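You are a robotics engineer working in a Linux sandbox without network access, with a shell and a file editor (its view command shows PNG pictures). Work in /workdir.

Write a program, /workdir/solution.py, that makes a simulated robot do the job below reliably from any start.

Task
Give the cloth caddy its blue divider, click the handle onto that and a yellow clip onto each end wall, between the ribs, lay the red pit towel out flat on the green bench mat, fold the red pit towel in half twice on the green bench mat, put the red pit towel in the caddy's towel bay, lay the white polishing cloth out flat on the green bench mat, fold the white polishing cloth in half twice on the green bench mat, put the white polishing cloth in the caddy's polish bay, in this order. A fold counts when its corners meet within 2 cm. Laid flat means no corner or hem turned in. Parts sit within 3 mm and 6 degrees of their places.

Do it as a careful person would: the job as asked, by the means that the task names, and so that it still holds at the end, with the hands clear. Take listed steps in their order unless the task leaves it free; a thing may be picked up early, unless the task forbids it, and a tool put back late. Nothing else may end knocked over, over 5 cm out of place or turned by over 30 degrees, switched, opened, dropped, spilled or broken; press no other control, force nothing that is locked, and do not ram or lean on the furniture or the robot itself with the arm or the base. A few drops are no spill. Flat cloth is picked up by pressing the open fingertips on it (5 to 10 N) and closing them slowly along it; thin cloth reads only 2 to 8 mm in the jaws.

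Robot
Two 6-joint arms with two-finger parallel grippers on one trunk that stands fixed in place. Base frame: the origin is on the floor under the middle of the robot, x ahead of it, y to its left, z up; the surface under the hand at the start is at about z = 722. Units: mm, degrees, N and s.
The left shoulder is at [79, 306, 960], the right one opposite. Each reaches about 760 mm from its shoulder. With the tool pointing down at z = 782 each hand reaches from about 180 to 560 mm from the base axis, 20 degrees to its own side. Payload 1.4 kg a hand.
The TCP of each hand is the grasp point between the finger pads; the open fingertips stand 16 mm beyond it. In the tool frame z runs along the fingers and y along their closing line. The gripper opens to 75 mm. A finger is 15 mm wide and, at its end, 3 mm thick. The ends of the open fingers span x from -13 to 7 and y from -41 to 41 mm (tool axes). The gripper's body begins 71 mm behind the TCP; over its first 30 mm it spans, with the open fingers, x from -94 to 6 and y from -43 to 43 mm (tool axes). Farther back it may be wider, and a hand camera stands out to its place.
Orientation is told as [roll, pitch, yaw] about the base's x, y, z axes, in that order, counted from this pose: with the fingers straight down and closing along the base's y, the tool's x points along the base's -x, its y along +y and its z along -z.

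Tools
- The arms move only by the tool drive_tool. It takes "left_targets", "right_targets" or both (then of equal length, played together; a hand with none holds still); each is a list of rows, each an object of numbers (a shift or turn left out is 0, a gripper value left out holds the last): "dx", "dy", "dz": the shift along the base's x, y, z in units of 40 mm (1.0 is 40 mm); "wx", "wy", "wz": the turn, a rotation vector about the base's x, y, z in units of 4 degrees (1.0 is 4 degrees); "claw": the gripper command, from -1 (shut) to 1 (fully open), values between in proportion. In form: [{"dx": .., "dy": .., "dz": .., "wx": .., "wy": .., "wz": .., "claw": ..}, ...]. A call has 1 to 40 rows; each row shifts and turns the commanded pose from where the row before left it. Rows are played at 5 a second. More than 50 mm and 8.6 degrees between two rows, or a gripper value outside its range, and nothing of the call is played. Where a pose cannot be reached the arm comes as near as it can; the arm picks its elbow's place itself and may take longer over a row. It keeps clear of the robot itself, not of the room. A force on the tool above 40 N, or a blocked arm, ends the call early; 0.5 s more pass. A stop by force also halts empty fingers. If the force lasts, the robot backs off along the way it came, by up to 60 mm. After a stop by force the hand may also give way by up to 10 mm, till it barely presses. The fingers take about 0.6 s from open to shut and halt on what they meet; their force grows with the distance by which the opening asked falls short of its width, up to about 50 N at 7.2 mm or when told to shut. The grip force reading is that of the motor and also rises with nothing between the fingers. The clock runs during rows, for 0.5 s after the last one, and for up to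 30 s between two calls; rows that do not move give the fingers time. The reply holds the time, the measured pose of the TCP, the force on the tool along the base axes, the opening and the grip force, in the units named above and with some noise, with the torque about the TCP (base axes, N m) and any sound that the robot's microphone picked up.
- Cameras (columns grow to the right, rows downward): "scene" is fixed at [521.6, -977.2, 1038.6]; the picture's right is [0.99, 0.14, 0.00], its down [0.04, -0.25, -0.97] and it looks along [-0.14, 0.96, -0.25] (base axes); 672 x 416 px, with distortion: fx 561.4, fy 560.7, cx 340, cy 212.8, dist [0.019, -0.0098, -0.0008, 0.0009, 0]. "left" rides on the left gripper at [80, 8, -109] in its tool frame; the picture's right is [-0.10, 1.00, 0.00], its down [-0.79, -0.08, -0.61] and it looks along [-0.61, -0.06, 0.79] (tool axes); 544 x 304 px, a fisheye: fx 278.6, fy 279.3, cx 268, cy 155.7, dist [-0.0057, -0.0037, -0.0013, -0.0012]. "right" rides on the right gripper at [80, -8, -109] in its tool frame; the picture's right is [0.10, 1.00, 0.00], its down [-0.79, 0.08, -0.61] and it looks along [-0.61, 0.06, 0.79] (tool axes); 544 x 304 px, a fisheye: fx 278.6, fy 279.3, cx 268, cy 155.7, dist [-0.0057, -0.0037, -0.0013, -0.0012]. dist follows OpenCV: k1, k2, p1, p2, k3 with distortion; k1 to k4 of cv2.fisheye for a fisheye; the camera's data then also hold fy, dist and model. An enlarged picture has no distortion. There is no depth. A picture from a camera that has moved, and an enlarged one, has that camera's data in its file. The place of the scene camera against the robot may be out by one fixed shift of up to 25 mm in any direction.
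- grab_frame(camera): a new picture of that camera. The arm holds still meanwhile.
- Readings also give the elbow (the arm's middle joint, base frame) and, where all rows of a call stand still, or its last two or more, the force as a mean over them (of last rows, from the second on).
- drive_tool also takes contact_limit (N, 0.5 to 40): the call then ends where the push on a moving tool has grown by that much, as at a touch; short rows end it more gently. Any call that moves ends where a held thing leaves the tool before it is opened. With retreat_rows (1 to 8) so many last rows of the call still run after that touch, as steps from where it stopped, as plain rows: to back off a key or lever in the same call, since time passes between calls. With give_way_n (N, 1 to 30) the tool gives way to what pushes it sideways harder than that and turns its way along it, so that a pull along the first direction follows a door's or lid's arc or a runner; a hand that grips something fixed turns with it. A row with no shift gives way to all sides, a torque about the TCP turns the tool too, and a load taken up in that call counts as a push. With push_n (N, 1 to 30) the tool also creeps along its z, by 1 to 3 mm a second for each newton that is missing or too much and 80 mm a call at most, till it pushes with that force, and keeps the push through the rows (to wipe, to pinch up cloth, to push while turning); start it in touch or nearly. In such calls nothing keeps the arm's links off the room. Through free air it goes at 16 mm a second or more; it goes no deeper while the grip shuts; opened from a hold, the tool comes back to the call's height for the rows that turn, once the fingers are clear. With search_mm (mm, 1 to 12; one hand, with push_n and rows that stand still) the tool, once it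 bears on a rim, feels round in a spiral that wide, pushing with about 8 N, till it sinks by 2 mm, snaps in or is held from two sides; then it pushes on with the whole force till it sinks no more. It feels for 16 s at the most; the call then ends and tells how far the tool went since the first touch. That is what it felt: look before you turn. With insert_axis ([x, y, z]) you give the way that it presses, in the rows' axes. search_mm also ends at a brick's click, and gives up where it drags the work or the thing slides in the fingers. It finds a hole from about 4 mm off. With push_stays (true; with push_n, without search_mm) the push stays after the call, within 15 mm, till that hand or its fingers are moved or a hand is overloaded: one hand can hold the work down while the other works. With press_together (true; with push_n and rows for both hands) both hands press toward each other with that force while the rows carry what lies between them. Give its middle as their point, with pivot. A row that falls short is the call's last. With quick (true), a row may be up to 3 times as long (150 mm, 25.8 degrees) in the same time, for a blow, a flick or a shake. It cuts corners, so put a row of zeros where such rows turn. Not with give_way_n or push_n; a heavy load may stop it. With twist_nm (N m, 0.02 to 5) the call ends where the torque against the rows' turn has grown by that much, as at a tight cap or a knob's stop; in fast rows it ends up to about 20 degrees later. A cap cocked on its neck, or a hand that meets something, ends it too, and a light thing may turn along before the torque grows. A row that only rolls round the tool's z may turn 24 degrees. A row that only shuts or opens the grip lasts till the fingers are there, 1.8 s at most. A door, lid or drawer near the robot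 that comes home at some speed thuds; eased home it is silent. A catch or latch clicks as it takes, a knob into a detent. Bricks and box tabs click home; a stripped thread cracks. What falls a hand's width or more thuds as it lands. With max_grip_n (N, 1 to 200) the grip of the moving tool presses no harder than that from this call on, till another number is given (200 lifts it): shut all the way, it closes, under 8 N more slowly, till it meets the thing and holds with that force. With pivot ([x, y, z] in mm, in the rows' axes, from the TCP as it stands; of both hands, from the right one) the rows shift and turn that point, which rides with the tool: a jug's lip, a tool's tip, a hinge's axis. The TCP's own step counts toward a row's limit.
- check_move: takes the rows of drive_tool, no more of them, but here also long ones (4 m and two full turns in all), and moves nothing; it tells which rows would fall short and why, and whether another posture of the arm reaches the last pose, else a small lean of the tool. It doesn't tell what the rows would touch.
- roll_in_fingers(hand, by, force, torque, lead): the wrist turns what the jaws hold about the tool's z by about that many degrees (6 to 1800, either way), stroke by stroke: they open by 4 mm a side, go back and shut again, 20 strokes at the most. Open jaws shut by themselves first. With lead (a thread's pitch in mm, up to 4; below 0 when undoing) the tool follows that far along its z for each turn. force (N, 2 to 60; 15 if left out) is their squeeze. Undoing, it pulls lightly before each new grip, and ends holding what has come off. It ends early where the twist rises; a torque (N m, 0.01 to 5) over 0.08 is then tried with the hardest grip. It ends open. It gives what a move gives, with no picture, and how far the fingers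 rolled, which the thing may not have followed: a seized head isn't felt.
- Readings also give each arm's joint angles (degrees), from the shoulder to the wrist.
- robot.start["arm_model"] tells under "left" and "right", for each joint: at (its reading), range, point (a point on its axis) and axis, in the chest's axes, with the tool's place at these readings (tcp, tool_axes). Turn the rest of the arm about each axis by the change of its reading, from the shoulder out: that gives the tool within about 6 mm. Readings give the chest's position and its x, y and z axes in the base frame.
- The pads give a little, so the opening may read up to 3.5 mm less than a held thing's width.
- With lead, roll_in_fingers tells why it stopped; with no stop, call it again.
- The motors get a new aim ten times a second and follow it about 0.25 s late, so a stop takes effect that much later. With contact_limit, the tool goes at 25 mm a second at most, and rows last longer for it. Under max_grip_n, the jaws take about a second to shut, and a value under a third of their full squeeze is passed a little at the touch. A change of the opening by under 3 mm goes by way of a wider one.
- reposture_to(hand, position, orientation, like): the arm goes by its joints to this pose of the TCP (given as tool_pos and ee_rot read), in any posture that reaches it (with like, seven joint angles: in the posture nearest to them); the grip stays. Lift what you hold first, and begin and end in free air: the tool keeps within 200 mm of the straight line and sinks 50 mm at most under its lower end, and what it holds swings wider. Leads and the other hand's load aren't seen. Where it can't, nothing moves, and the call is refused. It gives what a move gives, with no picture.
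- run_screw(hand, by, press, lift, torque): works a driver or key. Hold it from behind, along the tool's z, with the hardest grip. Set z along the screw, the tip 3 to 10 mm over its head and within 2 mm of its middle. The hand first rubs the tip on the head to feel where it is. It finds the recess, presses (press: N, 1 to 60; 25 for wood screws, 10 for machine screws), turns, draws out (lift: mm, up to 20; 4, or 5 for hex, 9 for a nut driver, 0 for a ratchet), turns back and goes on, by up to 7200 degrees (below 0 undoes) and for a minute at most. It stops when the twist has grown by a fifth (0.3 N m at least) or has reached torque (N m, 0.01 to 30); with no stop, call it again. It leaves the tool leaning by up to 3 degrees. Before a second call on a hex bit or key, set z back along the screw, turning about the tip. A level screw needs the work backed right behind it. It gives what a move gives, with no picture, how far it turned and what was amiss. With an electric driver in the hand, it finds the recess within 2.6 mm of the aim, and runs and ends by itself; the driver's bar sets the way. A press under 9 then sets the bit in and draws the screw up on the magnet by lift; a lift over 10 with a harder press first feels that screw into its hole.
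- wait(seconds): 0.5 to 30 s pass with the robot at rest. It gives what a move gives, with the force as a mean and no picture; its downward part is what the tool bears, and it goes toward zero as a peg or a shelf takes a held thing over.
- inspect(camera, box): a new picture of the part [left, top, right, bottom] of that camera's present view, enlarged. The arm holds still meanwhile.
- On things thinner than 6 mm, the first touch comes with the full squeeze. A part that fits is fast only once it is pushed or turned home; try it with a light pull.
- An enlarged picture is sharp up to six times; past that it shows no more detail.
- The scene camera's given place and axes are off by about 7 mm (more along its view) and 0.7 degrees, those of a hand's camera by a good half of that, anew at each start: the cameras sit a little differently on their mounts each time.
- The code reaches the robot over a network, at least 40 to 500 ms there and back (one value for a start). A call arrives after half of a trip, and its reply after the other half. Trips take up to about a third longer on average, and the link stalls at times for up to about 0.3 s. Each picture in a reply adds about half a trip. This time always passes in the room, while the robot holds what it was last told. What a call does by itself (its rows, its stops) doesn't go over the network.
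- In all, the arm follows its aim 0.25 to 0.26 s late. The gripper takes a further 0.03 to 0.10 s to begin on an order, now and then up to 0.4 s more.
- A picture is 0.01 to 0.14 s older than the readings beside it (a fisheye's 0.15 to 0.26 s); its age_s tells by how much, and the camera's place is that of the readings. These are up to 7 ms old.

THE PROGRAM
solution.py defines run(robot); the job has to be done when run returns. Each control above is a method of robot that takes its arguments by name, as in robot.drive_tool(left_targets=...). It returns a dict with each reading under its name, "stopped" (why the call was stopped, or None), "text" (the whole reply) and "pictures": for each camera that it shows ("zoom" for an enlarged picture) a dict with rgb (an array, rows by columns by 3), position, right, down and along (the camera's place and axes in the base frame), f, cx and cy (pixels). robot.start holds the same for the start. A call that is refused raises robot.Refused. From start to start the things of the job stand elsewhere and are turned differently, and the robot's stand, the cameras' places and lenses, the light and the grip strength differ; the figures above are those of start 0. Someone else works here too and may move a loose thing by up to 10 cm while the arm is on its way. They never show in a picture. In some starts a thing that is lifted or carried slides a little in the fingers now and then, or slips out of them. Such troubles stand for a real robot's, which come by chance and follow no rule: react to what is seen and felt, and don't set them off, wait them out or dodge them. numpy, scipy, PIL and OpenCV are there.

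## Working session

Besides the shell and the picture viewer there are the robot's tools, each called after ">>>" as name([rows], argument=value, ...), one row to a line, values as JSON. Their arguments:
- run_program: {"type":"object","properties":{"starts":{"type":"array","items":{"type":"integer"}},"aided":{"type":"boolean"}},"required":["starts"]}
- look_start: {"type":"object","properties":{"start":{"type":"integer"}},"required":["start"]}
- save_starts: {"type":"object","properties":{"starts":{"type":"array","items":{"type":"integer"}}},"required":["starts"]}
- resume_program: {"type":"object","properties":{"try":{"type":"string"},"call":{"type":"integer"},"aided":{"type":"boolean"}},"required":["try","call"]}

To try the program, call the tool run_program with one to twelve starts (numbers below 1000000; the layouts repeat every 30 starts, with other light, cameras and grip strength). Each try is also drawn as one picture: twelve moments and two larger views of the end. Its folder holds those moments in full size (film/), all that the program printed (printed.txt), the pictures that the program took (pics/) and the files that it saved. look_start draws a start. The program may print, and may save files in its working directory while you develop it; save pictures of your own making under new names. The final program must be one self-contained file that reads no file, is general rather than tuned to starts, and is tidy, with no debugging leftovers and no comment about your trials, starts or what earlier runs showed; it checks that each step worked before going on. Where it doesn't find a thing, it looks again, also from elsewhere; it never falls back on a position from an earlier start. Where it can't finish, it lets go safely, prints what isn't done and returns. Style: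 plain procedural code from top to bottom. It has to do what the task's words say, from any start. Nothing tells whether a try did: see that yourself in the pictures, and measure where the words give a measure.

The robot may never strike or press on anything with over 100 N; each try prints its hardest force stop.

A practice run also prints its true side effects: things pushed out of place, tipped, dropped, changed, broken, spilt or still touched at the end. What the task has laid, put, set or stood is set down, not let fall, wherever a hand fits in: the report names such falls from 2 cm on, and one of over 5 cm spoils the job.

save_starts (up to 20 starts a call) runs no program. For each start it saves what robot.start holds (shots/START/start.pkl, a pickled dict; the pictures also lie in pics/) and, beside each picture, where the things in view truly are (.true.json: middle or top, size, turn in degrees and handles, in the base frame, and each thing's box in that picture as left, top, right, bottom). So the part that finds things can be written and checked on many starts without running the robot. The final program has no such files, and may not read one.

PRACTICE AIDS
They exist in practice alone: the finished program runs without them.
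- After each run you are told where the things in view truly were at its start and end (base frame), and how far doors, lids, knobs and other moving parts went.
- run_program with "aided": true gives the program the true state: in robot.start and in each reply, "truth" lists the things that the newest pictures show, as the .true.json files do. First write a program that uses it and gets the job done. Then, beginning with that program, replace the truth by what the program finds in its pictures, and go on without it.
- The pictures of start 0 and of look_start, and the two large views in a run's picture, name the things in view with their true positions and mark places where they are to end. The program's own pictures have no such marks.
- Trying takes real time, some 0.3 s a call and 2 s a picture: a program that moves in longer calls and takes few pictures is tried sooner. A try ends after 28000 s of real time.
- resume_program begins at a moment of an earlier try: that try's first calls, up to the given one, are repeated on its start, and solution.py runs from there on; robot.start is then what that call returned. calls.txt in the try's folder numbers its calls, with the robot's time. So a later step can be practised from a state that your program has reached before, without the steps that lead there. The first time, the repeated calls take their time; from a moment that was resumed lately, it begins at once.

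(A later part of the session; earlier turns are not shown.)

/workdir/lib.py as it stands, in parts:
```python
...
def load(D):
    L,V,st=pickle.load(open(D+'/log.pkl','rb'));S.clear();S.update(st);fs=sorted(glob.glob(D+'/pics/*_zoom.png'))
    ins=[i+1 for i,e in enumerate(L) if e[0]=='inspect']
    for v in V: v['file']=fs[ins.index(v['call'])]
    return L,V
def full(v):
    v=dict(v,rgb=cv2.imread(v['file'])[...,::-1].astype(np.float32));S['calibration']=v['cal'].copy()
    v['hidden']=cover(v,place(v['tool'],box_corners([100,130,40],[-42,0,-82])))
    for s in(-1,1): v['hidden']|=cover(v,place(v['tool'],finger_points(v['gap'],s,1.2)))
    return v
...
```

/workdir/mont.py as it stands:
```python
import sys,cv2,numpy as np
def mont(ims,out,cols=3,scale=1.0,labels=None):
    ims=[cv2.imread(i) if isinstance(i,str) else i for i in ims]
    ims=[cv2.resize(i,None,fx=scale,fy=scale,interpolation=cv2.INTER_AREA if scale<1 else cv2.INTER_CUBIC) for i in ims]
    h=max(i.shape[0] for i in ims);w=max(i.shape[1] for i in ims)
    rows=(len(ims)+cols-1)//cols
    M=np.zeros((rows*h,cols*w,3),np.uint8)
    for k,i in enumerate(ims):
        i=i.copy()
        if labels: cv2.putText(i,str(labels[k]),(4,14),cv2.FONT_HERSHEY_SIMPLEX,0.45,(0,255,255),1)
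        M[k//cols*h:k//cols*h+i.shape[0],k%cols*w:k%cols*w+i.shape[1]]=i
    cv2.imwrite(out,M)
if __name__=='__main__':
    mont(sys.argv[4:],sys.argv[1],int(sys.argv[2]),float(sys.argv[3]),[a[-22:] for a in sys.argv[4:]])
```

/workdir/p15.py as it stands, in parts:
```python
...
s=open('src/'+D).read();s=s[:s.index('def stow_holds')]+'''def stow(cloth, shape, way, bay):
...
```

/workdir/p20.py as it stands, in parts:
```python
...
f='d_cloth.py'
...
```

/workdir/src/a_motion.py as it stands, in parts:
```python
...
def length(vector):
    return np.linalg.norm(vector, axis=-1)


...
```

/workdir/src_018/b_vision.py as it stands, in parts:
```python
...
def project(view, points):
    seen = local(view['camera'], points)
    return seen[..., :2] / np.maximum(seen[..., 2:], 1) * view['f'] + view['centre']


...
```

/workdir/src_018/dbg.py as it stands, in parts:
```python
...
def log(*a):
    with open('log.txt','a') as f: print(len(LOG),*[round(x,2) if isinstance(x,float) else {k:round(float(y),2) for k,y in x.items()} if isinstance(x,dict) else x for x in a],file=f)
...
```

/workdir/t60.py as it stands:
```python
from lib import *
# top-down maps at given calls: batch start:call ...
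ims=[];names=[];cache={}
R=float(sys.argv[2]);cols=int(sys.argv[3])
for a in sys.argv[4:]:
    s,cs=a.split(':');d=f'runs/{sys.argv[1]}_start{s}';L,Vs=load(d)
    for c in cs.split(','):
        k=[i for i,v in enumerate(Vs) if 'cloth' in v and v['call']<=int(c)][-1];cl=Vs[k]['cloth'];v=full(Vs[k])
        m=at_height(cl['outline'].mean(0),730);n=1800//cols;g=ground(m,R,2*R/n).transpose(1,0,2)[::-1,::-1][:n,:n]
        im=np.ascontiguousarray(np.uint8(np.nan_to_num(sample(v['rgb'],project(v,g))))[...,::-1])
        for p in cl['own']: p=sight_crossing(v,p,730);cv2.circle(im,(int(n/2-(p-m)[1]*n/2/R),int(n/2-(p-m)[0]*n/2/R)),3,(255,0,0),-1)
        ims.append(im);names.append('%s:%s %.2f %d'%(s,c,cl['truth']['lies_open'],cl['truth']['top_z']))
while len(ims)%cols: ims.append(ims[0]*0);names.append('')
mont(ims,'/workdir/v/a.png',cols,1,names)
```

```bash
cd /workdir; for s in 120 121 122 123 126 127 130 131 137 144 145; do echo "== $s"; awk '/===== fold /{p=1} /===== unfold|===== stow/{p=0} p' runs/019_start$s/log.txt | grep -E "=====|HEMS|STACK|overlap|lifted|wipe|TEXT" | sed -E 's/ +/ /g; s/\[ /[/g; s/\.0//g; s/, /,/g; s/HEMS est.*true/H/; s/(lifted \[[^]]*\]).*/\1/; s/TEXT do>//; s/>send//; s/stopped in row//; s/ z \[.*\]//' | grep -v "left the tool" | cut -c1-105; done
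```

```text
== 120
165 ===== fold red 375.9 margin {'short': 4,'wipe': 7,'jog': 2} 25
179 lifted [5.6,5]
184 H [-11.5 -3.6] [9.9 -5.7]
184 wipe [('r',[-16,-124],[-23,9],0)]
197 H [-10.5 -3.5] [8.3 -4]
197 wipe [('r',[-19,-122],[-22,9],0)]
210 H [-9.6 -3.1] [8.3 -4]
210 wipe [('r',[2,-8],[11,-5],0)]
221 H [-12.6 -1.6] [0.4 -0.9]
221 wipe [('r',[11,-13],[15,-7],0)]
229 H [-21.9 -0.5] [-10.3 -1.6]
229 ===== fold2 483.5
235 overlap 9
238 overlap 3.5
240 lifted [10.5,1.9]
247 STACK fold gap 77 [-38 62] [0 0] [13 4] [2 50] 0.32
== 121
170 ===== fold white 372.9 margin {'short': 4,'wipe': 4,'jog': 5} 25
184 lifted [9.8,2.6]
189 H [15.7 1.6] [24.6 -1]
189 wipe [('l',[81,100],[18,-9],36),('r',[-11,-107],[11,-3],0)]
203 H [8.1 -2.5] [-1 4]
203 ===== fold2 433.9
210 overlap 1
220 overlap 4
223 lifted [2.8,1.8]
229 STACK fold gap 53 [10 -26] [0 0] [2 19] [-12 23] 0.28
229 wipe [('r',[107,10],[-37,-6],0)]
242 STACK jog0 27 gap 60 [10 -26] [-10 0] [-14 19] [-25 23] 0.27
242 wipe [('r',[65,-41],[-6,55],0)]
255 STACK jog1 45 gap 48 [9 -27] [-10 -19] [-8 7] [-19 12] 0.27
255 wipe [('r',[77,-32],[-13,53],0)]
265 STACK jog1 44 gap 45 [8 -28] [-6 -24] [1 -8] [-14 11] 0.27
265 wipe [('r',[79,-29],[-13,53],0)]
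275 STACK jog1 45 gap 44 [8 -29] [-5 -27] [3 -13] [-13 10] 0.27
275 wipe [('r',[80,-27],[-13,53],0)]
285 STACK jog1 44 gap 42 [8 -30] [-4 -26] [3 -14] [-12 7] 0.27
== 122
101 ===== fold red 259.6 both {'short': -3,'wipe': 4,'jog': 5} 25
114 lifted [4.2,5.4]
119 H [-11.2 -0.6] [-3.1 -0.6]
119 wipe [('r',[-25,-133],[-21,12],0)]
125 wipe [('r',[36,-33],[-18,10],0)]
134 H [-11.9 -3.5] [-2.6 -1.5]
134 wipe [('r',[-24,-129],[-22,12],0)]
140 wipe [('r',[33,-33],[-18,10],0)]
149 H [-11.3 -4.4] [-2.6 -1.5]
149 ===== fold2 369.3
159 lifted [6.2,4.7]
164 STACK fold gap 56 [-42 30] [0 0] [5 -1] [-30 37] 0.31
164 wipe [('r',[59,13],[-53,-14],0)]
172 STACK jog0 45 gap 45 [-53 29] [-51 1] [-20 2] [-47 38] 0.29
172 wipe [('r',[21,-42],[-8,53],0)]
180 STACK jog1 43 gap 49 [-49 26] [-22 -1] [-11 -4] [-40 28] 0.29
180 wipe [('r',[57,18],[-52,-15],0)]
189 STACK jog0 43 gap 36 [-52 28] [-36 2] [-28 0] [-48 28] 0.28
189 wipe [('r',[8,-41],[-5,43],0)]
197 STACK jog1 33 gap 37 [-48 18] [-21 -1] [-19 -1] [-45 26] 0.28
197 wipe [('r',[50,14],[-43,-11],0)]
206 STACK jog0 34 gap 31 [-48 24] [-41 1] [-31 -2] [-48 25] 0.27
== 123
83 ===== fold white 172.1 both {'short': -3,'wipe': 4,'jog': 5} 14
95 lifted [2.9,10.1]
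100 H [-12 -17.3] [2.9 -14]
100 wipe [('r',[30,-108],[-23,10],0)]
110 wipe [('r',[79,-7],[-16,7],0)]
123 H [-7.9 -16] [3.8 -14.8]
123 wipe [('r',[27,-105],[-19,9],0)]
136 H [-2.2 -13.4] [4.1 -14.7]
136 ===== fold2 267.9
152 lifted [8.9,9.2]
159 STACK fold gap 116 [-27 77] [0 0] [20 -29] [14 68] 0.32
271 ===== fold white 591.3 margin {'short': 4,'wipe': 7,'jog': 5} 14
279 lifted [2.7,2.3]
284 H [24.8 5] [1.5 5.5]
284 wipe [('r',[-20,-105],[21,-6],0)]
297 H [13.8 1.7] [1.6 5.4]
297 wipe [('r',[-9,-109],[9,-3],0)]
310 H [13.8 1.7] [1.6 5.4]
310 ===== fold2 673.9
323 overlap 10.5
330 overlap -4.5
333 overlap 4
336 lifted [2.5,2.5]
341 STACK fold gap 40 [-2 -19] [0 0] [8 20] [0 18] 0.28
341 wipe [('r',[102,17],[-25,-6],0)]
354 STACK jog0 15 gap 39 [-2 -19] [-1 -1] [1 19] [-8 20] 0.27
354 wipe [('r',[68,-32],[-8,54],0)]
362 STACK jog1 44 gap 20 [-5 -35] [-1 -33] [9 -19] [3 -16] 0.24
362 wipe [('r',[86,15],[-16,31],0)]
370 STACK jog1 24 gap 19 [-5 -54] [-1 -53] [10 -42] [2 -42] 0.23
370 wipe [('r',[90,101],[-21,-23],0)]
380 STACK jog0 21 gap 22 [-5 -48] [-2 -47] [8 -36] [-3 -27] 0.24
380 wipe [('r',[78,20],[-18,33],0)]
392 STACK jog1 27 gap 20 [-8 -63] [-2 -63] [10 -53] [-2 -47] 0.23
== 126
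181 ===== fold red 379.6 both {'short': -3,'wipe': 4,'jog': 2} 25
191 lifted [6.2,5.3]
196 H [-7.6 -2.7] [-7.2 -3.6]
196 wipe [('r',[-21,-125],[-19,9],0)]
206 wipe [('r',[35,-23],[-18,9],0)]
213 wipe [('r',[81,82],[-18,9],0)]
223 H [-9 -4.3] [-6.7 -2.1]
223 wipe [('r',[-20,-122],[-20,10],0)]
233 wipe [('r',[36,-18],[-19,9],0)]
243 wipe [('r',[79,81],[-18,9],0)]
252 H [-7.7 -4.8] [-7.2 -3.5]
252 ===== fold2 493.1
266 lifted [7.7,6.8]
271 STACK fold gap 38 [-27 12] [0 0] [7 -3] [-7 14] 0.28
271 wipe [('r',[58,7],[-49,-11],0)]
280 STACK jog0 40 gap 21 [-53 9] [-43 -4] [-36 -2] [-38 15] 0.24
280 wipe [('r',[-22,-55],[5,35],0)]
293 STACK jog1 25 gap 23 [-51 8] [-40 -4] [-34 -1] [-28 12] 0.24
293 wipe [('r',[35,-4],[-38,-6],0)]
306 STACK jog0 28 gap 21 [-44 10] [-42 -2] [-27 2] [-32 17] 0.24
306 wipe [('r',[4,-53],[-3,34],0)]
318 STACK jog1 24 gap 20 [-35 10] [-32 -6] [-22 -1] [-24 13] 0.25
318 wipe [('r',[14,-47],[-6,34],0)]
328 STACK jog1 24 gap 18 [-32 8] [-30 -7] [-19 -3] [-23 10] 0.25
== 127
228 ===== fold white 588 margin {'short': -3,'wipe': 7,'jog': 5} 14
236 lifted [2.5,2.8]
241 H [3 -4.1] [0.4 -3.1]
241 wipe [('r',[46,-6],[11,-5],0)]
249 H [-7.8 -6.9] [-6.8 -4.3]
249 wipe [('r',[39,-119],[-19,9],0)]
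259 wipe [('r',[89,-23],[-19,8],0)]
269 wipe [('r',[134,84],[-18,8],12)]
283 H [-7.2 -10.3] [-7.6 -2.7]
283 ===== fold2 692.4
295 overlap -2.5
305 overlap 4
308 lifted [2.2,1.6]
315 STACK fold gap 155 [-36 111] [0 0] [19 -33] [23 91] 0.31
== 130
182 ===== fold red 471.8 both {'short': -3,'wipe': 4,'jog': 2} 14
196 lifted [6.7,7]
201 H [-7.6 4.1] [-6.7 4.5]
201 wipe [('r',[-21,-127],[-19,9],0)]
211 wipe [('r',[35,-25],[-18,9],0)]
221 wipe [('r',[80,79],[-18,9],0)]
234 H [-7.1 1] [-7.5 4.1]
234 wipe [('r',[-19,-125],[-18,9],0)]
244 wipe [('r',[36,-20],[-18,9],0)]
254 wipe [('r',[79,79],[-19,9],0)]
267 H [-9.4 1] [-7.5 4.1]
267 ===== fold2 616.7
283 lifted [7.5,9.8]
290 STACK fold gap 84 [-17 41] [0 0] [10 -20] [-27 56] 0.31
== 131
159 ===== fold white 357.5 margin {'short': -3,'wipe': 4,'jog': 5} 25
167 lifted [2.3,2.3]
172 H [-1 9.8] [-23.7 7.3]
172 wipe [('r',[41,-34],[-22,12],0)]
182 wipe [('r',[95,67],[-32,18],0)]
195 H [-1.6 4.8] [-10.1 3.4]
195 wipe [('r',[37,-24],[-17,8],0)]
205 wipe [('r',[82,76],[-20,10],0)]
218 H [-1.6 4.8] [-8.3 4.5]
218 ===== fold2 466.5
228 overlap 3
234 overlap 4
236 lifted [2.2,1.6]
243 STACK fold gap 145 [-8 66] [0 0] [20 -57] [-21 83] 0.3
== 137
76 ===== fold white 191.9 margin {'short': 4,'wipe': 4,'jog': 5} 14
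86 lifted [2.2,2.5]
91 H [27.5 11.9] [5.2 13.2]
91 wipe [('l',[33,104],[6,12],30),('r',[-60,-104],[26,2],0)]
99 H [1 -2.8] [2.2 2.9]
99 wipe [('r',[11,5],[10,-4],0)]
106 H [-10.2 -4.2] [0 0]
106 wipe [('r',[19,3],[16,-5],0)]
113 H [-29.8 -4.7] [-8.2 -4.2]
113 wipe [('r',[34,0],[36,-9],0)]
122 H [-81.7 -7.2] [-40.3 -4]
122 ===== fold2 300.1
134 overlap 16
137 overlap 17.5
147 overlap 17.5
158 lifted [2.7,3]
165 STACK fold gap 203 [-30 157] [0 0] [31 -21] [-25 174] 0.35
243 ===== fold white 604.5 margin {'short': -3,'wipe': 4,'jog': 2} 14
262 lifted [2.5,2.3]
267 H [26.6 20.1] [-13.6 18.8]
267 wipe [('r',[82,73],[-23,13],22)]
280 H [27.4 17.2] [-10.5 19.4]
280 wipe [('r',[80,74],[-22,12],22)]
290 H [28.3 17.7] [-7.2 16.5]
290 wipe [('r',[0,-8],[3,-2],0)]
298 H [26.2 17.3] [-10.1 15.2]
298 wipe [('r',[3,-9],[8,-4],0)]
306 H [15.1 12.6] [-10.4 15]
306 ===== fold2 730.8
316 overlap 1.5
319 overlap 4.5
323 lifted [2.4,2.6]
328 STACK fold gap 89 [-28 35] [0 0] [3 -6] [-60 57] 0.28
== 144
121 ===== fold red 289.7 margin {'short': 4,'wipe': 4,'jog': 2} 25
130 lifted [4.2,4.4]
135 H [19.6 -1.7] [24.6 -0.5]
135 wipe [('l',[45,98],[18,-9],36),('r',[-52,-108],[13,-8],0)]
148 H [12.5 -0] [22.9 -2.3]
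148 wipe [('r',[65,85],[15,-11],22)]
157 H [12.5 0.6] [14.4 -0.6]
157 ===== fold2 366.3
172 overlap 6.5
178 overlap 5
181 lifted [6.5,4.1]
186 STACK fold gap 49 [-16 -8] [0 0] [10 -2] [27 -31] 0.29
186 wipe [('r',[55,2],[-55,-7],0)]
195 STACK jog0 45 gap 37 [-25 -11] [-11 1] [-1 -3] [8 -29] 0.29
195 wipe [('r',[9,-46],[-3,46],0)]
203 STACK jog1 35 gap 48 [-25 -10] [1 -12] [11 -15] [15 -37] 0.29
203 wipe [('r',[47,13],[-53,-13],0)]
216 STACK jog0 45 gap 30 [-29 -11] [-14 -8] [-9 -9] [-7 -31] 0.27
216 wipe [('r',[30,-2],[-38,-5],0)]
229 STACK jog0 28 gap 31 [-31 -9] [-12 -4] [-6 -5] [-6 -28] 0.28
229 wipe [('r',[32,-5],[-41,-5],0)]
238 STACK jog0 30 gap 30 [-34 -10] [-14 -4] [-9 -6] [-10 -28] 0.28
== 145
130 ===== fold white 329.6 margin {'short': 4,'wipe': 4,'jog': 2} 14
142 lifted [2.7,2.5]
147 H [1.7 -6.9] [11.5 -1.8]
147 wipe [('r',[9,-5],[8,-3],0)]
155 H [-3.2 -8.7] [12.4 -1.8]
155 wipe [('r',[-37,-108],[-10,-6],0)]
163 H [-0.4 0.9] [2.3 2.2]
163 wipe [('r',[12,-12],[11,-5],0)]
171 H [-2.7 -1.3] [-3 4.1]
171 wipe [('r',[-4,-4],[-23,11],0)]
179 H [-5.6 -12.3] [-1.6 3.7]
179 ===== fold2 452.2
186 overlap 2.5
189 overlap 4.5
193 lifted [2.1,1.3]
```

```bash
cd /workdir; ls runs | cut -d_ -f1 | uniq -c | tr '\n' ' '; grep -n "^def " src_011/d_cloth.py src_012/d_cloth.py src_015/d_cloth.py | grep -i "fold\|drape\|turn" ; cat t56.py | head -30
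```

```text
      1 003       4 004      10 005      12 006      12 007       8 008      12 009       6 010      12 011      12 012       1 013       1 014      12 015       1 016       1 017      12 018      12 019 src_011/d_cloth.py:477:def fold_by_ridge(cloth, pinches, swing, end, way):
src_011/d_cloth.py:491:def fold_by_hem(pinches, targets, level, roll=0):
src_011/d_cloth.py:510:def first_fold(cloth, shape):
src_011/d_cloth.py:537:def second_fold(cloth, shape, open_side):
src_012/d_cloth.py:566:def fold(cloth, shape, layers, ahead, middle, way):
src_012/d_cloth.py:594:def fold_over(cloth, shape, way):
src_015/d_cloth.py:643:def fold(cloth, shape, layers, ahead, middle, way):
src_015/d_cloth.py:679:def fold_over(cloth, shape, way):
from lib import *
def cases(batches,lo=.4,hi=.62):
    for d in sorted(sum([glob.glob(f'runs/{b}_start*') for b in batches],[])):
        if not os.path.exists(d+'/log.pkl'): continue
        L,Vs=load(d)
        for v in Vs:
            if 'cloth' not in v or 'cal' not in v: continue
            c=v['cloth'];o=np.array(c['own']);D=length((o[:,None]-o)*FLAT)
            if not lo<c['truth']['lies_open']<hi: continue
            prs=[(0,1),(3,2)] if D[0,1]<D[1,2] else [(1,2),(0,3)]
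            if max(D[p] for p in prs)>55 or min(D[0,2],D[1,3])<215: continue
            yield d[5:8]+'_'+d[14:]+':%d'%v['call'],full(v),c,o,prs
if __name__=='__main__':
    ims=[]
    for name,v,c,o,prs in cases(['015']):
        mid=c['outline'].mean(0);ends=np.array([o[list(p)].mean(0) for p in prs]);u=unit((ends[1]-ends[0])*FLAT);n=np.cross(UP,u)
        if n@(mid-ends[0])<0: u,n=-u,-n
        org=at_height(ends.mean(0),MAT_TOP+1.5*c['layer'])
        g=org+np.arange(-150,150,.5)[None,:,None]*u+np.arange(-30,45,.5)[:,None,None]*n
        px=project(v,g).astype(np.float32);im=cv2.remap(v['rgb'],px[...,0],px[...,1],cv2.INTER_CUBIC)
        l=im[...,0];m=np.median(l[120:,100:500]);e=np.clip(128+(np.log(l.clip(1))-np.log(m))*(400 if c['colour']=='red' else 900),0,255).astype(np.uint8);e=cv2.cvtColor(e,8)
        for p in prs:
            for k in p:
                q=o[k]-org;top=o[k,2]>=o[list(p),2].max();cv2.circle(e,(int((q@u+150)*2),int((q@n+30)*2)),2,(0,0,255) if top else (0,255,0),-1)
        cv2.putText(e,'%s %s %d f%d'%(name,c['colour'],m,v['f']),(200,14),0,.45,(0,255,255));ims.append(e)
    print(len(ims),v['rgb'].shape);ims=ims[:21]
    while len(ims)%3: ims.append(ims[0]*0)
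    cv2.imwrite('v/a.png',np.vstack([np.hstack(ims[i:i+3]) for i in range(0,len(ims),3)]))
```

```bash
cd /workdir; sed -n 679,705p src_015/d_cloth.py; for b in 011 012 015; do python3 - <<E
from lib import *
for d in sorted(glob.glob('runs/${b}_start*')):
    try: L,Vs,_=pickle.load(open(d+'/log.pkl','rb'))
    except Exception: continue
    ks=[i+1 for i,e in enumerate(L) if 'fold_over' in e[4] or 'fold_by_hem' in e[4]]
    ends=[k for k in ks if k+1 not in ks]
    out=[]
    for k in ends:
        n=[v['call'] for v in Vs if 'cloth' in v and v['call']>k]
        if n: out.append(n[0])
    if out: print(d,out)
E
done
```

```text
def fold_over(cloth, shape, way):
    """Pinches up the middle of a strip's end and carries it over to the other end."""
    corners, _ = four_sides(shape, way)
    start, target = (corners[1] + corners[2]) / 2, (corners[0] + corners[3]) / 2
    way = unit(target - start)
    start, target = start + 12 * np.cross(way, UP), target + 12 * np.cross(way, UP)
    pinch = cheapest(cloth, edge_pinches('right', start, way, 2 * cloth['layer']))
    if not pinch_up([pinch]):
        return
    start, end = tips('right') - 14 * UP, target - V['bite'] * way + (22 + 2 * cloth['layer']) * UP
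    for angle in np.radians([30, 60, 90, 120, 150, 180]):
        share = (1 - np.cos(angle)) / 2
        carry_cloth({'right': (start + share * (end - start) + 0.37 * length(end - start) * np.sin(angle) * UP,
                               turn(np.cross(UP, way) * 50 * share) @ upright(pinch['pose'][1]))}, 20)
    if carried(['right']):
        note_held('placed', [pinch])
        drop_cloth(['right'], away=40 * way)


def stow(cloth, shape, way, bay):
    """Pinches up the folded cloth by its loose edges and lays it into its bay. Way: from the last fold to the loose edges."""
    corners, _ = four_sides(shape, way)
    middle, options, thickness = corners.mean(0), [], 4 * cloth['layer']
    loose = V['loose']
    inward = unit(middle - corners[loose]) if V['stow'] == 'diag' else unit(corners[1] + corners[2] - corners[0] - corners[3])
    point = corners[loose] + 12 * inward * (V['from'] > 0) if V['stow'] == 'diag' else corners[loose] + V['at'] * unit(corners[3 - loose] - corners[loose])
    if V['stow'] == 'crease':
runs/011_start18 [135]
runs/011_start2 [137, 151, 159]
runs/011_start25 [88]
runs/011_start3 [121]
runs/011_start4 [117, 127, 141]
runs/011_start5 [130, 148]
runs/011_start6 [100, 108]
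runs/012_start35 [98]
runs/012_start36 [207]
runs/012_start40 [329]
runs/012_start55 [207]
runs/015_start63 [94]
runs/015_start68 [182]
runs/015_start70 [158]
runs/015_start85 [210]
```

```bash
cd /workdir; python3 t60.py 011 140 6 2:137,151,159 3:121 4:117,127,141 5:130,148 6:100,108 25:88 && cp v/a.png v/b.png; python3 t60.py 012 110 6 35:98 36:207 40:329 55:207 && cp v/a.png v/c.png;  python3 t60.py 015 110 6 63:94 68:182 70:158 85:210; python3 -c "
import cv2,numpy as np
cv2.imwrite('v/a.png',np.vstack([cv2.imread('v/%s.png'%k) for k in 'bca']))"
```

```text
(no output)
```

View /workdir/v/a.png

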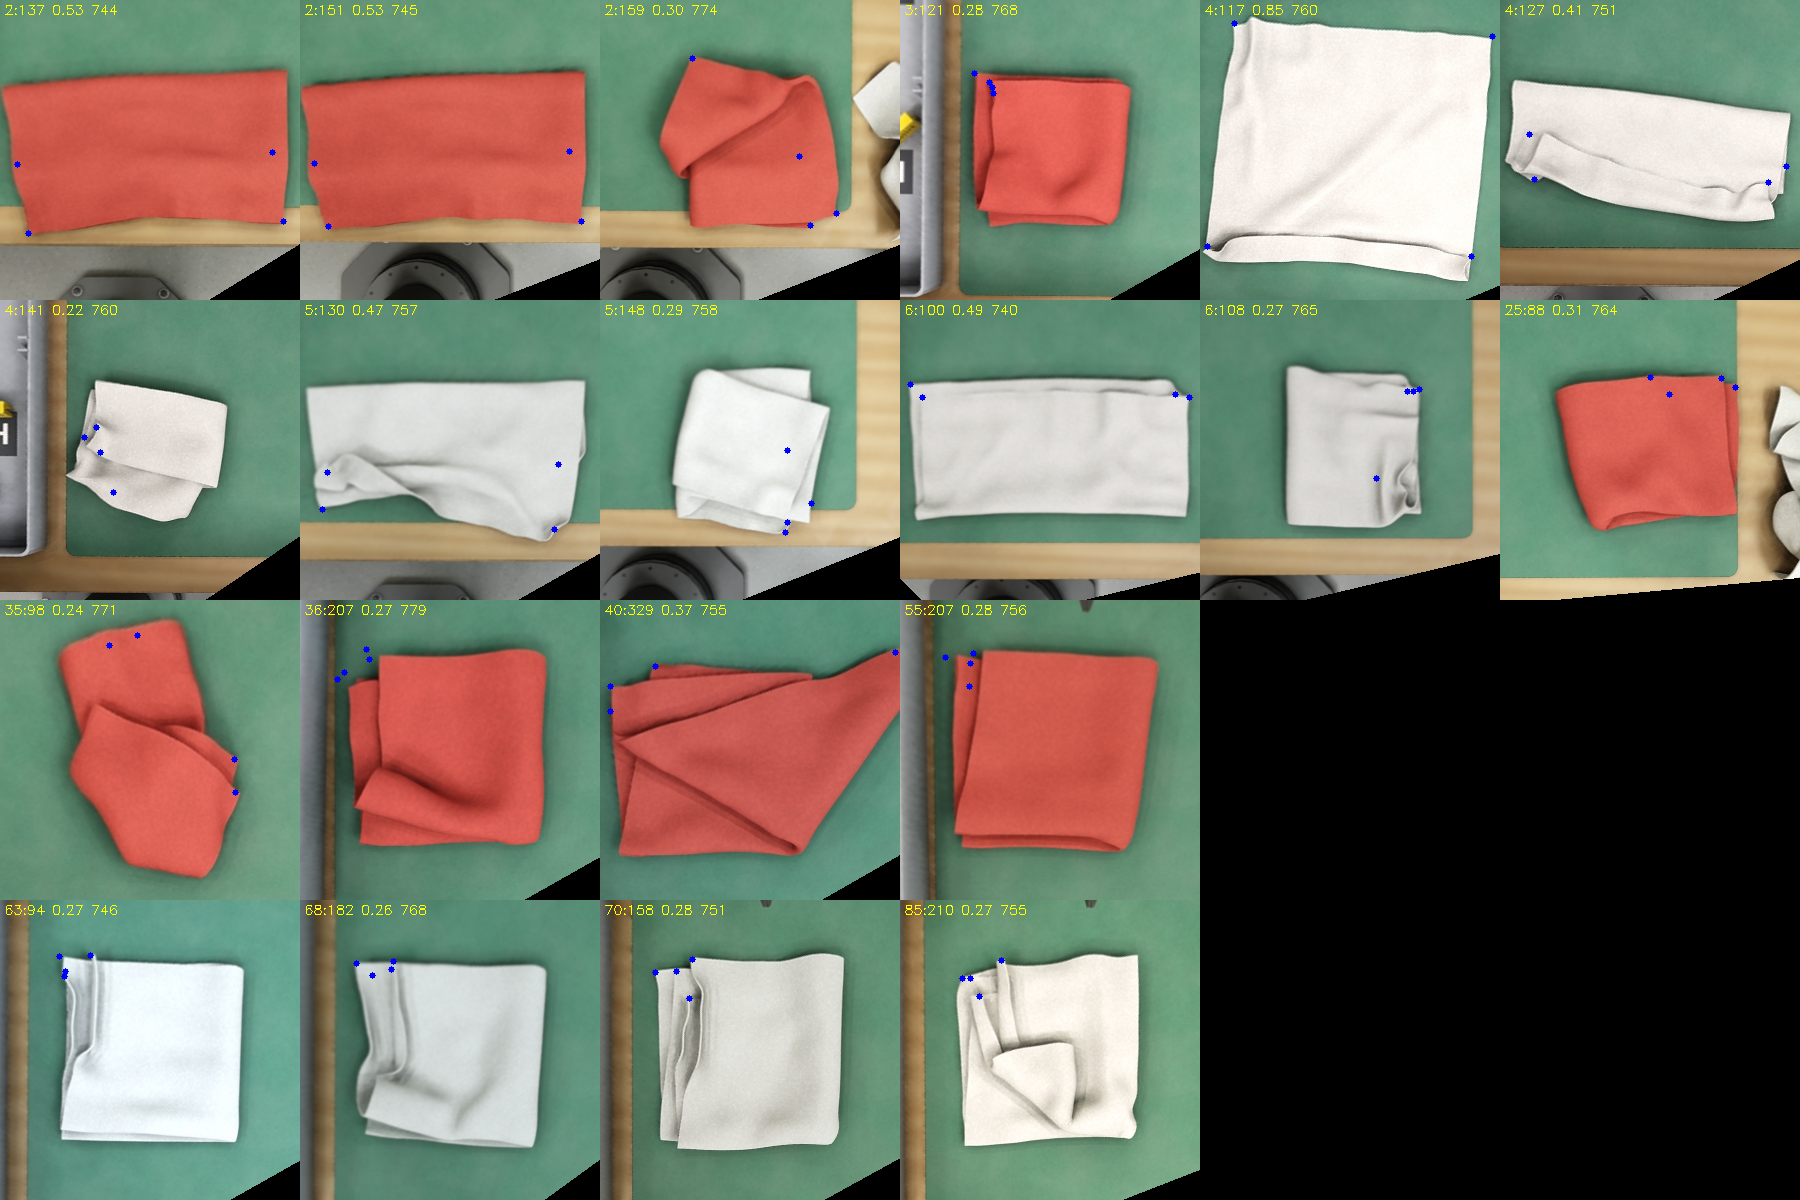

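```bash
cd /workdir; cat > t62.py <<'E'
from lib import *
ims=[];names=[]
for s,c in ((63,94),(68,182),(70,158)):
    d=f'runs/015_start{s}';L,Vs=load(d);v=[v for v in Vs if v['call']==c][0];im=cv2.imread(v['file']);f=full(v)
    u=project(f,v['cloth']['outline'].mean(0)[None])[0].astype(int);r=int(f['f']*100/length(f['position']-v['cloth']['outline'].mean(0))) if 'position' in f else 130
    ims.append(cv2.resize(im[max(0,u[1]-r):u[1]+r,max(0,u[0]-r):u[0]+r],(500,500),interpolation=cv2.INTER_CUBIC));names.append(str(s))
    print(s,[(i+1,e[0],e[4][-30:]) for i,e in enumerate(L) if c-9<i<c+4],[os.path.basename(x) for x in sorted(glob.glob(d+'/pics/*.png')) if abs(int(os.path.basename(x)[:3])-int(os.path.basename(v['file'])[:3]))<4])
mont(ims,'/workdir/v/a.png',3,1,names)
E
python3 t62.py; for x in 63:94 68:182 70:158 85:210; do s=${x%:*}; c=${x#*:}; awk -v c=$c '$1>c-22 && $1<c+14' runs/015_start$s/log.txt | grep -E "true|shut|lifted|placed|wipe|====" | sed 's/, /,/g' | cut -c1-150; echo; done
```

```text
63 [(87, 'inspect', 'do>see_cloth'), (88, 'drive_tool', 'ld_over>pinch_up>approach>send'), (89, 'drive_tool', 'do>fold_over>pinch_up>send'), (90, 'drive_tool', 'do>fold_over>pinch_up>send'), (91, 'drive_tool', 'do>fold_over>carried>send'), (92, 'drive_tool', 'do>fold_over>drop_cloth>send'), (93, 'drive_tool', 'do>see_cloth>send'), (94, 'inspect', 'do>see_cloth'), (95, 'grab_frame', 'do>note_scene'), (96, 'drive_tool', 'do>stow>pinch_up>approach>send'), (97, 'drive_tool', 'do>stow>pinch_up>send'), (98, 'drive_tool', 'do>stow>pinch_up>send')] ['122_zoom.png', '123_scene.png']
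68 [(175, 'inspect', 'do>see_cloth'), (176, 'drive_tool', 'ld_over>pinch_up>approach>send'), (177, 'drive_tool', 'do>fold_over>pinch_up>send'), (178, 'drive_tool', 'do>fold_over>pinch_up>send'), (179, 'drive_tool', 'do>fold_over>carried>send'), (180, 'drive_tool', 'do>fold_over>drop_cloth>send'), (181, 'drive_tool', 'do>see_cloth>send'), (182, 'inspect', 'do>see_cloth'), (183, 'grab_frame', 'do>note_scene'), (184, 'drive_tool', 'do>stow>pinch_up>approach>send'), (185, 'drive_tool', 'do>stow>pinch_up>send'), (186, 'drive_tool', 'do>stow>pinch_up>send')] ['219_zoom.png', '220_scene.png']
70 [(151, 'inspect', 'do>see_cloth'), (152, 'drive_tool', 'ld_over>pinch_up>approach>send'), (153, 'drive_tool', 'do>fold_over>pinch_up>send'), (154, 'drive_tool', 'do>fold_over>pinch_up>send'), (155, 'drive_tool', 'do>fold_over>carried>send'), (156, 'drive_tool', 'do>fold_over>drop_cloth>send'), (157, 'drive_tool', 'do>see_cloth>send'), (158, 'inspect', 'do>see_cloth'), (159, 'grab_frame', 'do>note_scene'), (160, 'drive_tool', 'do>stow>pinch_up>approach>send'), (161, 'drive_tool', 'do>stow>pinch_up>send'), (162, 'drive_tool', 'do>stow>pinch_up>send')] ['194_zoom.png', '195_scene.png']
75   true open 0.99 top 733.0 own [[-124,-108,1],[126,-120,1],[148,134,1],[-102,146,9]] d [250,254,250,254,364,350]
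75 ===== fold 203.1 56 60 20 over
82 shut left open 1.9 tilt 12 dir -5 off [23.7 -4.4  4.5] Fz 10.6 54.9
82 shut right open 2.2 tilt 0 dir -5 off [26.2 -0.1  4.7] Fz 12.7 55.2
83 lifted [1.9,2.2] [[-112,-110,1],[110,-123,1],[133,134,1],[-91,145,9]]
84 placed [([-37,127,11],1.9),([-42,-112,11],2.2)] own [[70,-123,1],[71,-118,3],[79,138,5],[79,135,1]]
87   true open 0.51 top 735.0 own [[70,-121,1],[70,-113,3],[66,144,5],[74,137,1]] d [8,257,10,258,265,250]
87 ===== fold2 238.0
89 shut right open 6.7 tilt 2 dir -91 off [12.6 -1.9  6.1] Fz 14.2 32.2
90 lifted [3.8] [[65,-92,15],[66,-95,25],[78,133,4],[74,137,1]]
91 placed [([23,99,23],4.0)] own [[69,97,33],[66,101,45],[78,134,4],[73,136,1]]
94   true open 0.27 top 746.0 own [[79,112,22],[78,133,22],[76,135,2],[73,136,1]] d [21,2,3,24,23,5]
95 ===== stow 258.8 trial mid 25 -6 56 0 0.5
97 shut right open 5.4 tilt 3 dir 89 off [15.6 -3.6  7.0] Fz 9.8 11.7
98 lifted [5.3] [[81,92,59],[78,96,38],[74,96,22],[71,96,20]]
101 placed [([18,25,17],5.3)] own [[43,33,58],[40,30,37],[35,29,21],[31,29,20]]
104   true open 0.22 top 762.0 own [[47,61,23],[41,59,21],[32,55,1],[30,46,1]] d [6,9,9,22,16,17]
104 ===== stow 283.3 trial crease 58 -6 46 1 -1
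106 shut right open 5.1 tilt 4 dir -102 off [14.6 -2.9  5.4] Fz 14.2 11.4
107 lifted [4.3] [[57,46,23],[46,54,21],[32,56,1],[30,46,1]]

163   true open 1.0 top 740.0 own [[129,-124,1],[-127,-114,1],[-113,144,4],[134,124,16]] d [256,258,247,248,361,353]
163 ===== fold 438.5 56 60 28 over
170 shut left open 2.1 tilt 12 dir -4 off [21.9 -1.4  4.5] Fz 10.4 51.8
170 shut right open 1.6 tilt 0 dir -4 off [26.6 -1.7  6.3] Fz 13.9 51.8
171 lifted [2.1,1.6] [[113,-124,1],[-113,-113,3],[-101,145,4],[115,127,16]]
172 placed [([-80,130,9],2.1),([-86,-108,12],1.6)] own [[29,-122,1],[25,-122,2],[35,136,1],[26,130,17]]
175   true open 0.51 top 741.0 own [[27,-121,2],[25,-122,1],[34,136,1],[22,130,17]] d [2,258,13,251,257,252]
175 ===== fold2 468.0
177 shut right open 5.6 tilt 2 dir -91 off [13.7 -1.8  6.3] Fz 14.1 8.8
178 lifted [2.8] [[28,-93,23],[25,-95,16],[34,136,1],[32,116,17]]
179 placed [([-17,99,24],2.8)] own [[27,99,42],[25,91,36],[34,136,1],[32,117,17]]
182   true open 0.26 top 768.0 own [[37,143,16],[32,113,30],[34,136,1],[33,119,14]] d [30,23,17,24,7,6]
183 ===== stow 487.4 trial mid 25 16 76 1 -1
185 shut right open 7.0 tilt 0 dir 87 off [18.8  0.2  9.3] Fz 8.7 8.5
186 lifted [4.6] [[36,92,3],[29,84,45],[34,136,1],[23,85,15]]
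189 placed [([18,33,19],4.6)] own [[43,44,3],[36,35,43],[34,55,1],[30,34,12]]
192   true open 0.24 top 757.0 own [[38,51,2],[39,37,33],[34,55,1],[25,33,7]] d [14,18,23,22,5,14]
192 ===== stow 508.9 trial crease 58 -6 46 1 -1
194 shut right open 6.6 tilt 4 dir -80 off [14.5  0.1  6.8] Fz 16.6 13.7
195 lifted [3.1] [[30,51,3],[33,35,29],[33,55,1],[19,32,7]]

146 shut left open 1.9 tilt 40 dir -15 off [26.1 -6.2  7.3] Fz 9.8 57.6
146 shut right open 5.2 tilt 0 dir -5 off [32.3 -0.8  5.0] Fz 11.9 7.6
147 lifted [1.9,1.8] [[-99,135,1],[-120,-123,1],[94,-137,2],[123,115,2]]
148 placed [([-76,127,10],1.9),([-84,-102,12],1.8)] own [[36,145,7],[38,-114,3],[13,-122,2],[41,130,6]]
151   true open 0.54 top 737.0 own [[36,145,7],[38,-114,2],[9,-124,2],[37,131,7]] d [259,30,256,14,270,245]
151 ===== fold2 378.7
153 shut right open 6.8 tilt 2 dir -91 off [10.3 -0.7  5.3] Fz 15.5 39.5
154 lifted [6.7] [[36,145,7],[25,-106,8],[8,-87,10],[38,128,7]]
155 placed [([-11,97,23],3.8)] own [[35,145,8],[26,76,38],[10,94,25],[38,128,8]]
158   true open 0.28 top 751.0 own [[36,145,6],[41,115,16],[11,115,24],[37,129,6]] d [30,30,29,16,39,14]
159 ===== stow 396.8 real mid 25 16 76 0 0.5
161 shut right open 4.1 tilt 30 dir 93 off [10.8  0.4  8.4] Fz 11.1 56.1
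162 lifted [4.1] [[35,145,8],[40,82,33],[7,77,36],[36,101,5]]
165 placed [([-23,256,20],4.1)] own [[63,168,21],[-1,259,31],[-34,257,35],[-9,271,7]]

190   true open 0.92 top 744.0 own [[121,143,8],[-131,131,11],[-121,-94,1],[115,-107,3]] d [252,225,236,250,338,342]
190 ===== fold 569.6 56 60 20 over
198 shut left open 1.7 tilt 30 dir 11 off [24.5 -7.2  5.2] Fz 10.6 53.1
198 shut right open 2.6 tilt 0 dir 1 off [30.0  0.2  3.6] Fz 11.3 53.6
199 lifted [1.7,2.5] [[109,146,7],[-110,142,11],[-108,-106,1],[100,-104,4]]
200 placed [([-75,118,8],1.7),([-82,-94,10],2.5)] own [[36,135,13],[38,136,1],[23,-114,12],[15,-113,9]]
203   true open 0.5 top 749.0 own [[26,134,12],[31,136,1],[25,-113,11],[6,-115,9]] d [5,249,19,249,247,252]
203 ===== fold2 603.4
205 shut right open 3.4 tilt 2 dir -91 off [11.0 -1.7  5.0] Fz 9.3 52.9
206 lifted [3.0] [[32,126,13],[31,136,1],[20,-95,11],[4,-80,28]]
207 placed [([-11,94,22],3.0)] own [[31,126,13],[31,136,1],[30,86,31],[10,106,32]]
210   true open 0.27 top 755.0 own [[27,127,11],[31,136,1],[32,102,27],[9,117,25]] d [9,34,27,20,25,29]
211 ===== stow 621.9 trial mid 50 16 76 0 0.5
213 shut right open 3.4 tilt 0 dir 96 off [17.6  1.8  6.8] Fz 8.8 53.0
214 lifted [3.4] [[27,128,12],[31,135,1],[34,88,34],[13,92,16]]
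217 placed [([-11,7,15],3.4)] own [[43,35,12],[46,43,1],[38,15,33],[18,19,14]]
220   true open 0.25 top 753.0 own [[43,35,12],[46,42,1],[37,35,22],[20,19,13]] d [7,11,23,28,6,34]
220 ===== stow 642.3 trial crease 58 -6 46 0 0.5
222 shut right open 4.2 tilt 4 dir -91 off [17.6 -3.7  5.2] Fz 12.5 53.3
223 lifted [4.2] [[47,28,11],[47,42,1],[42,24,23],[23,13,13]]
```

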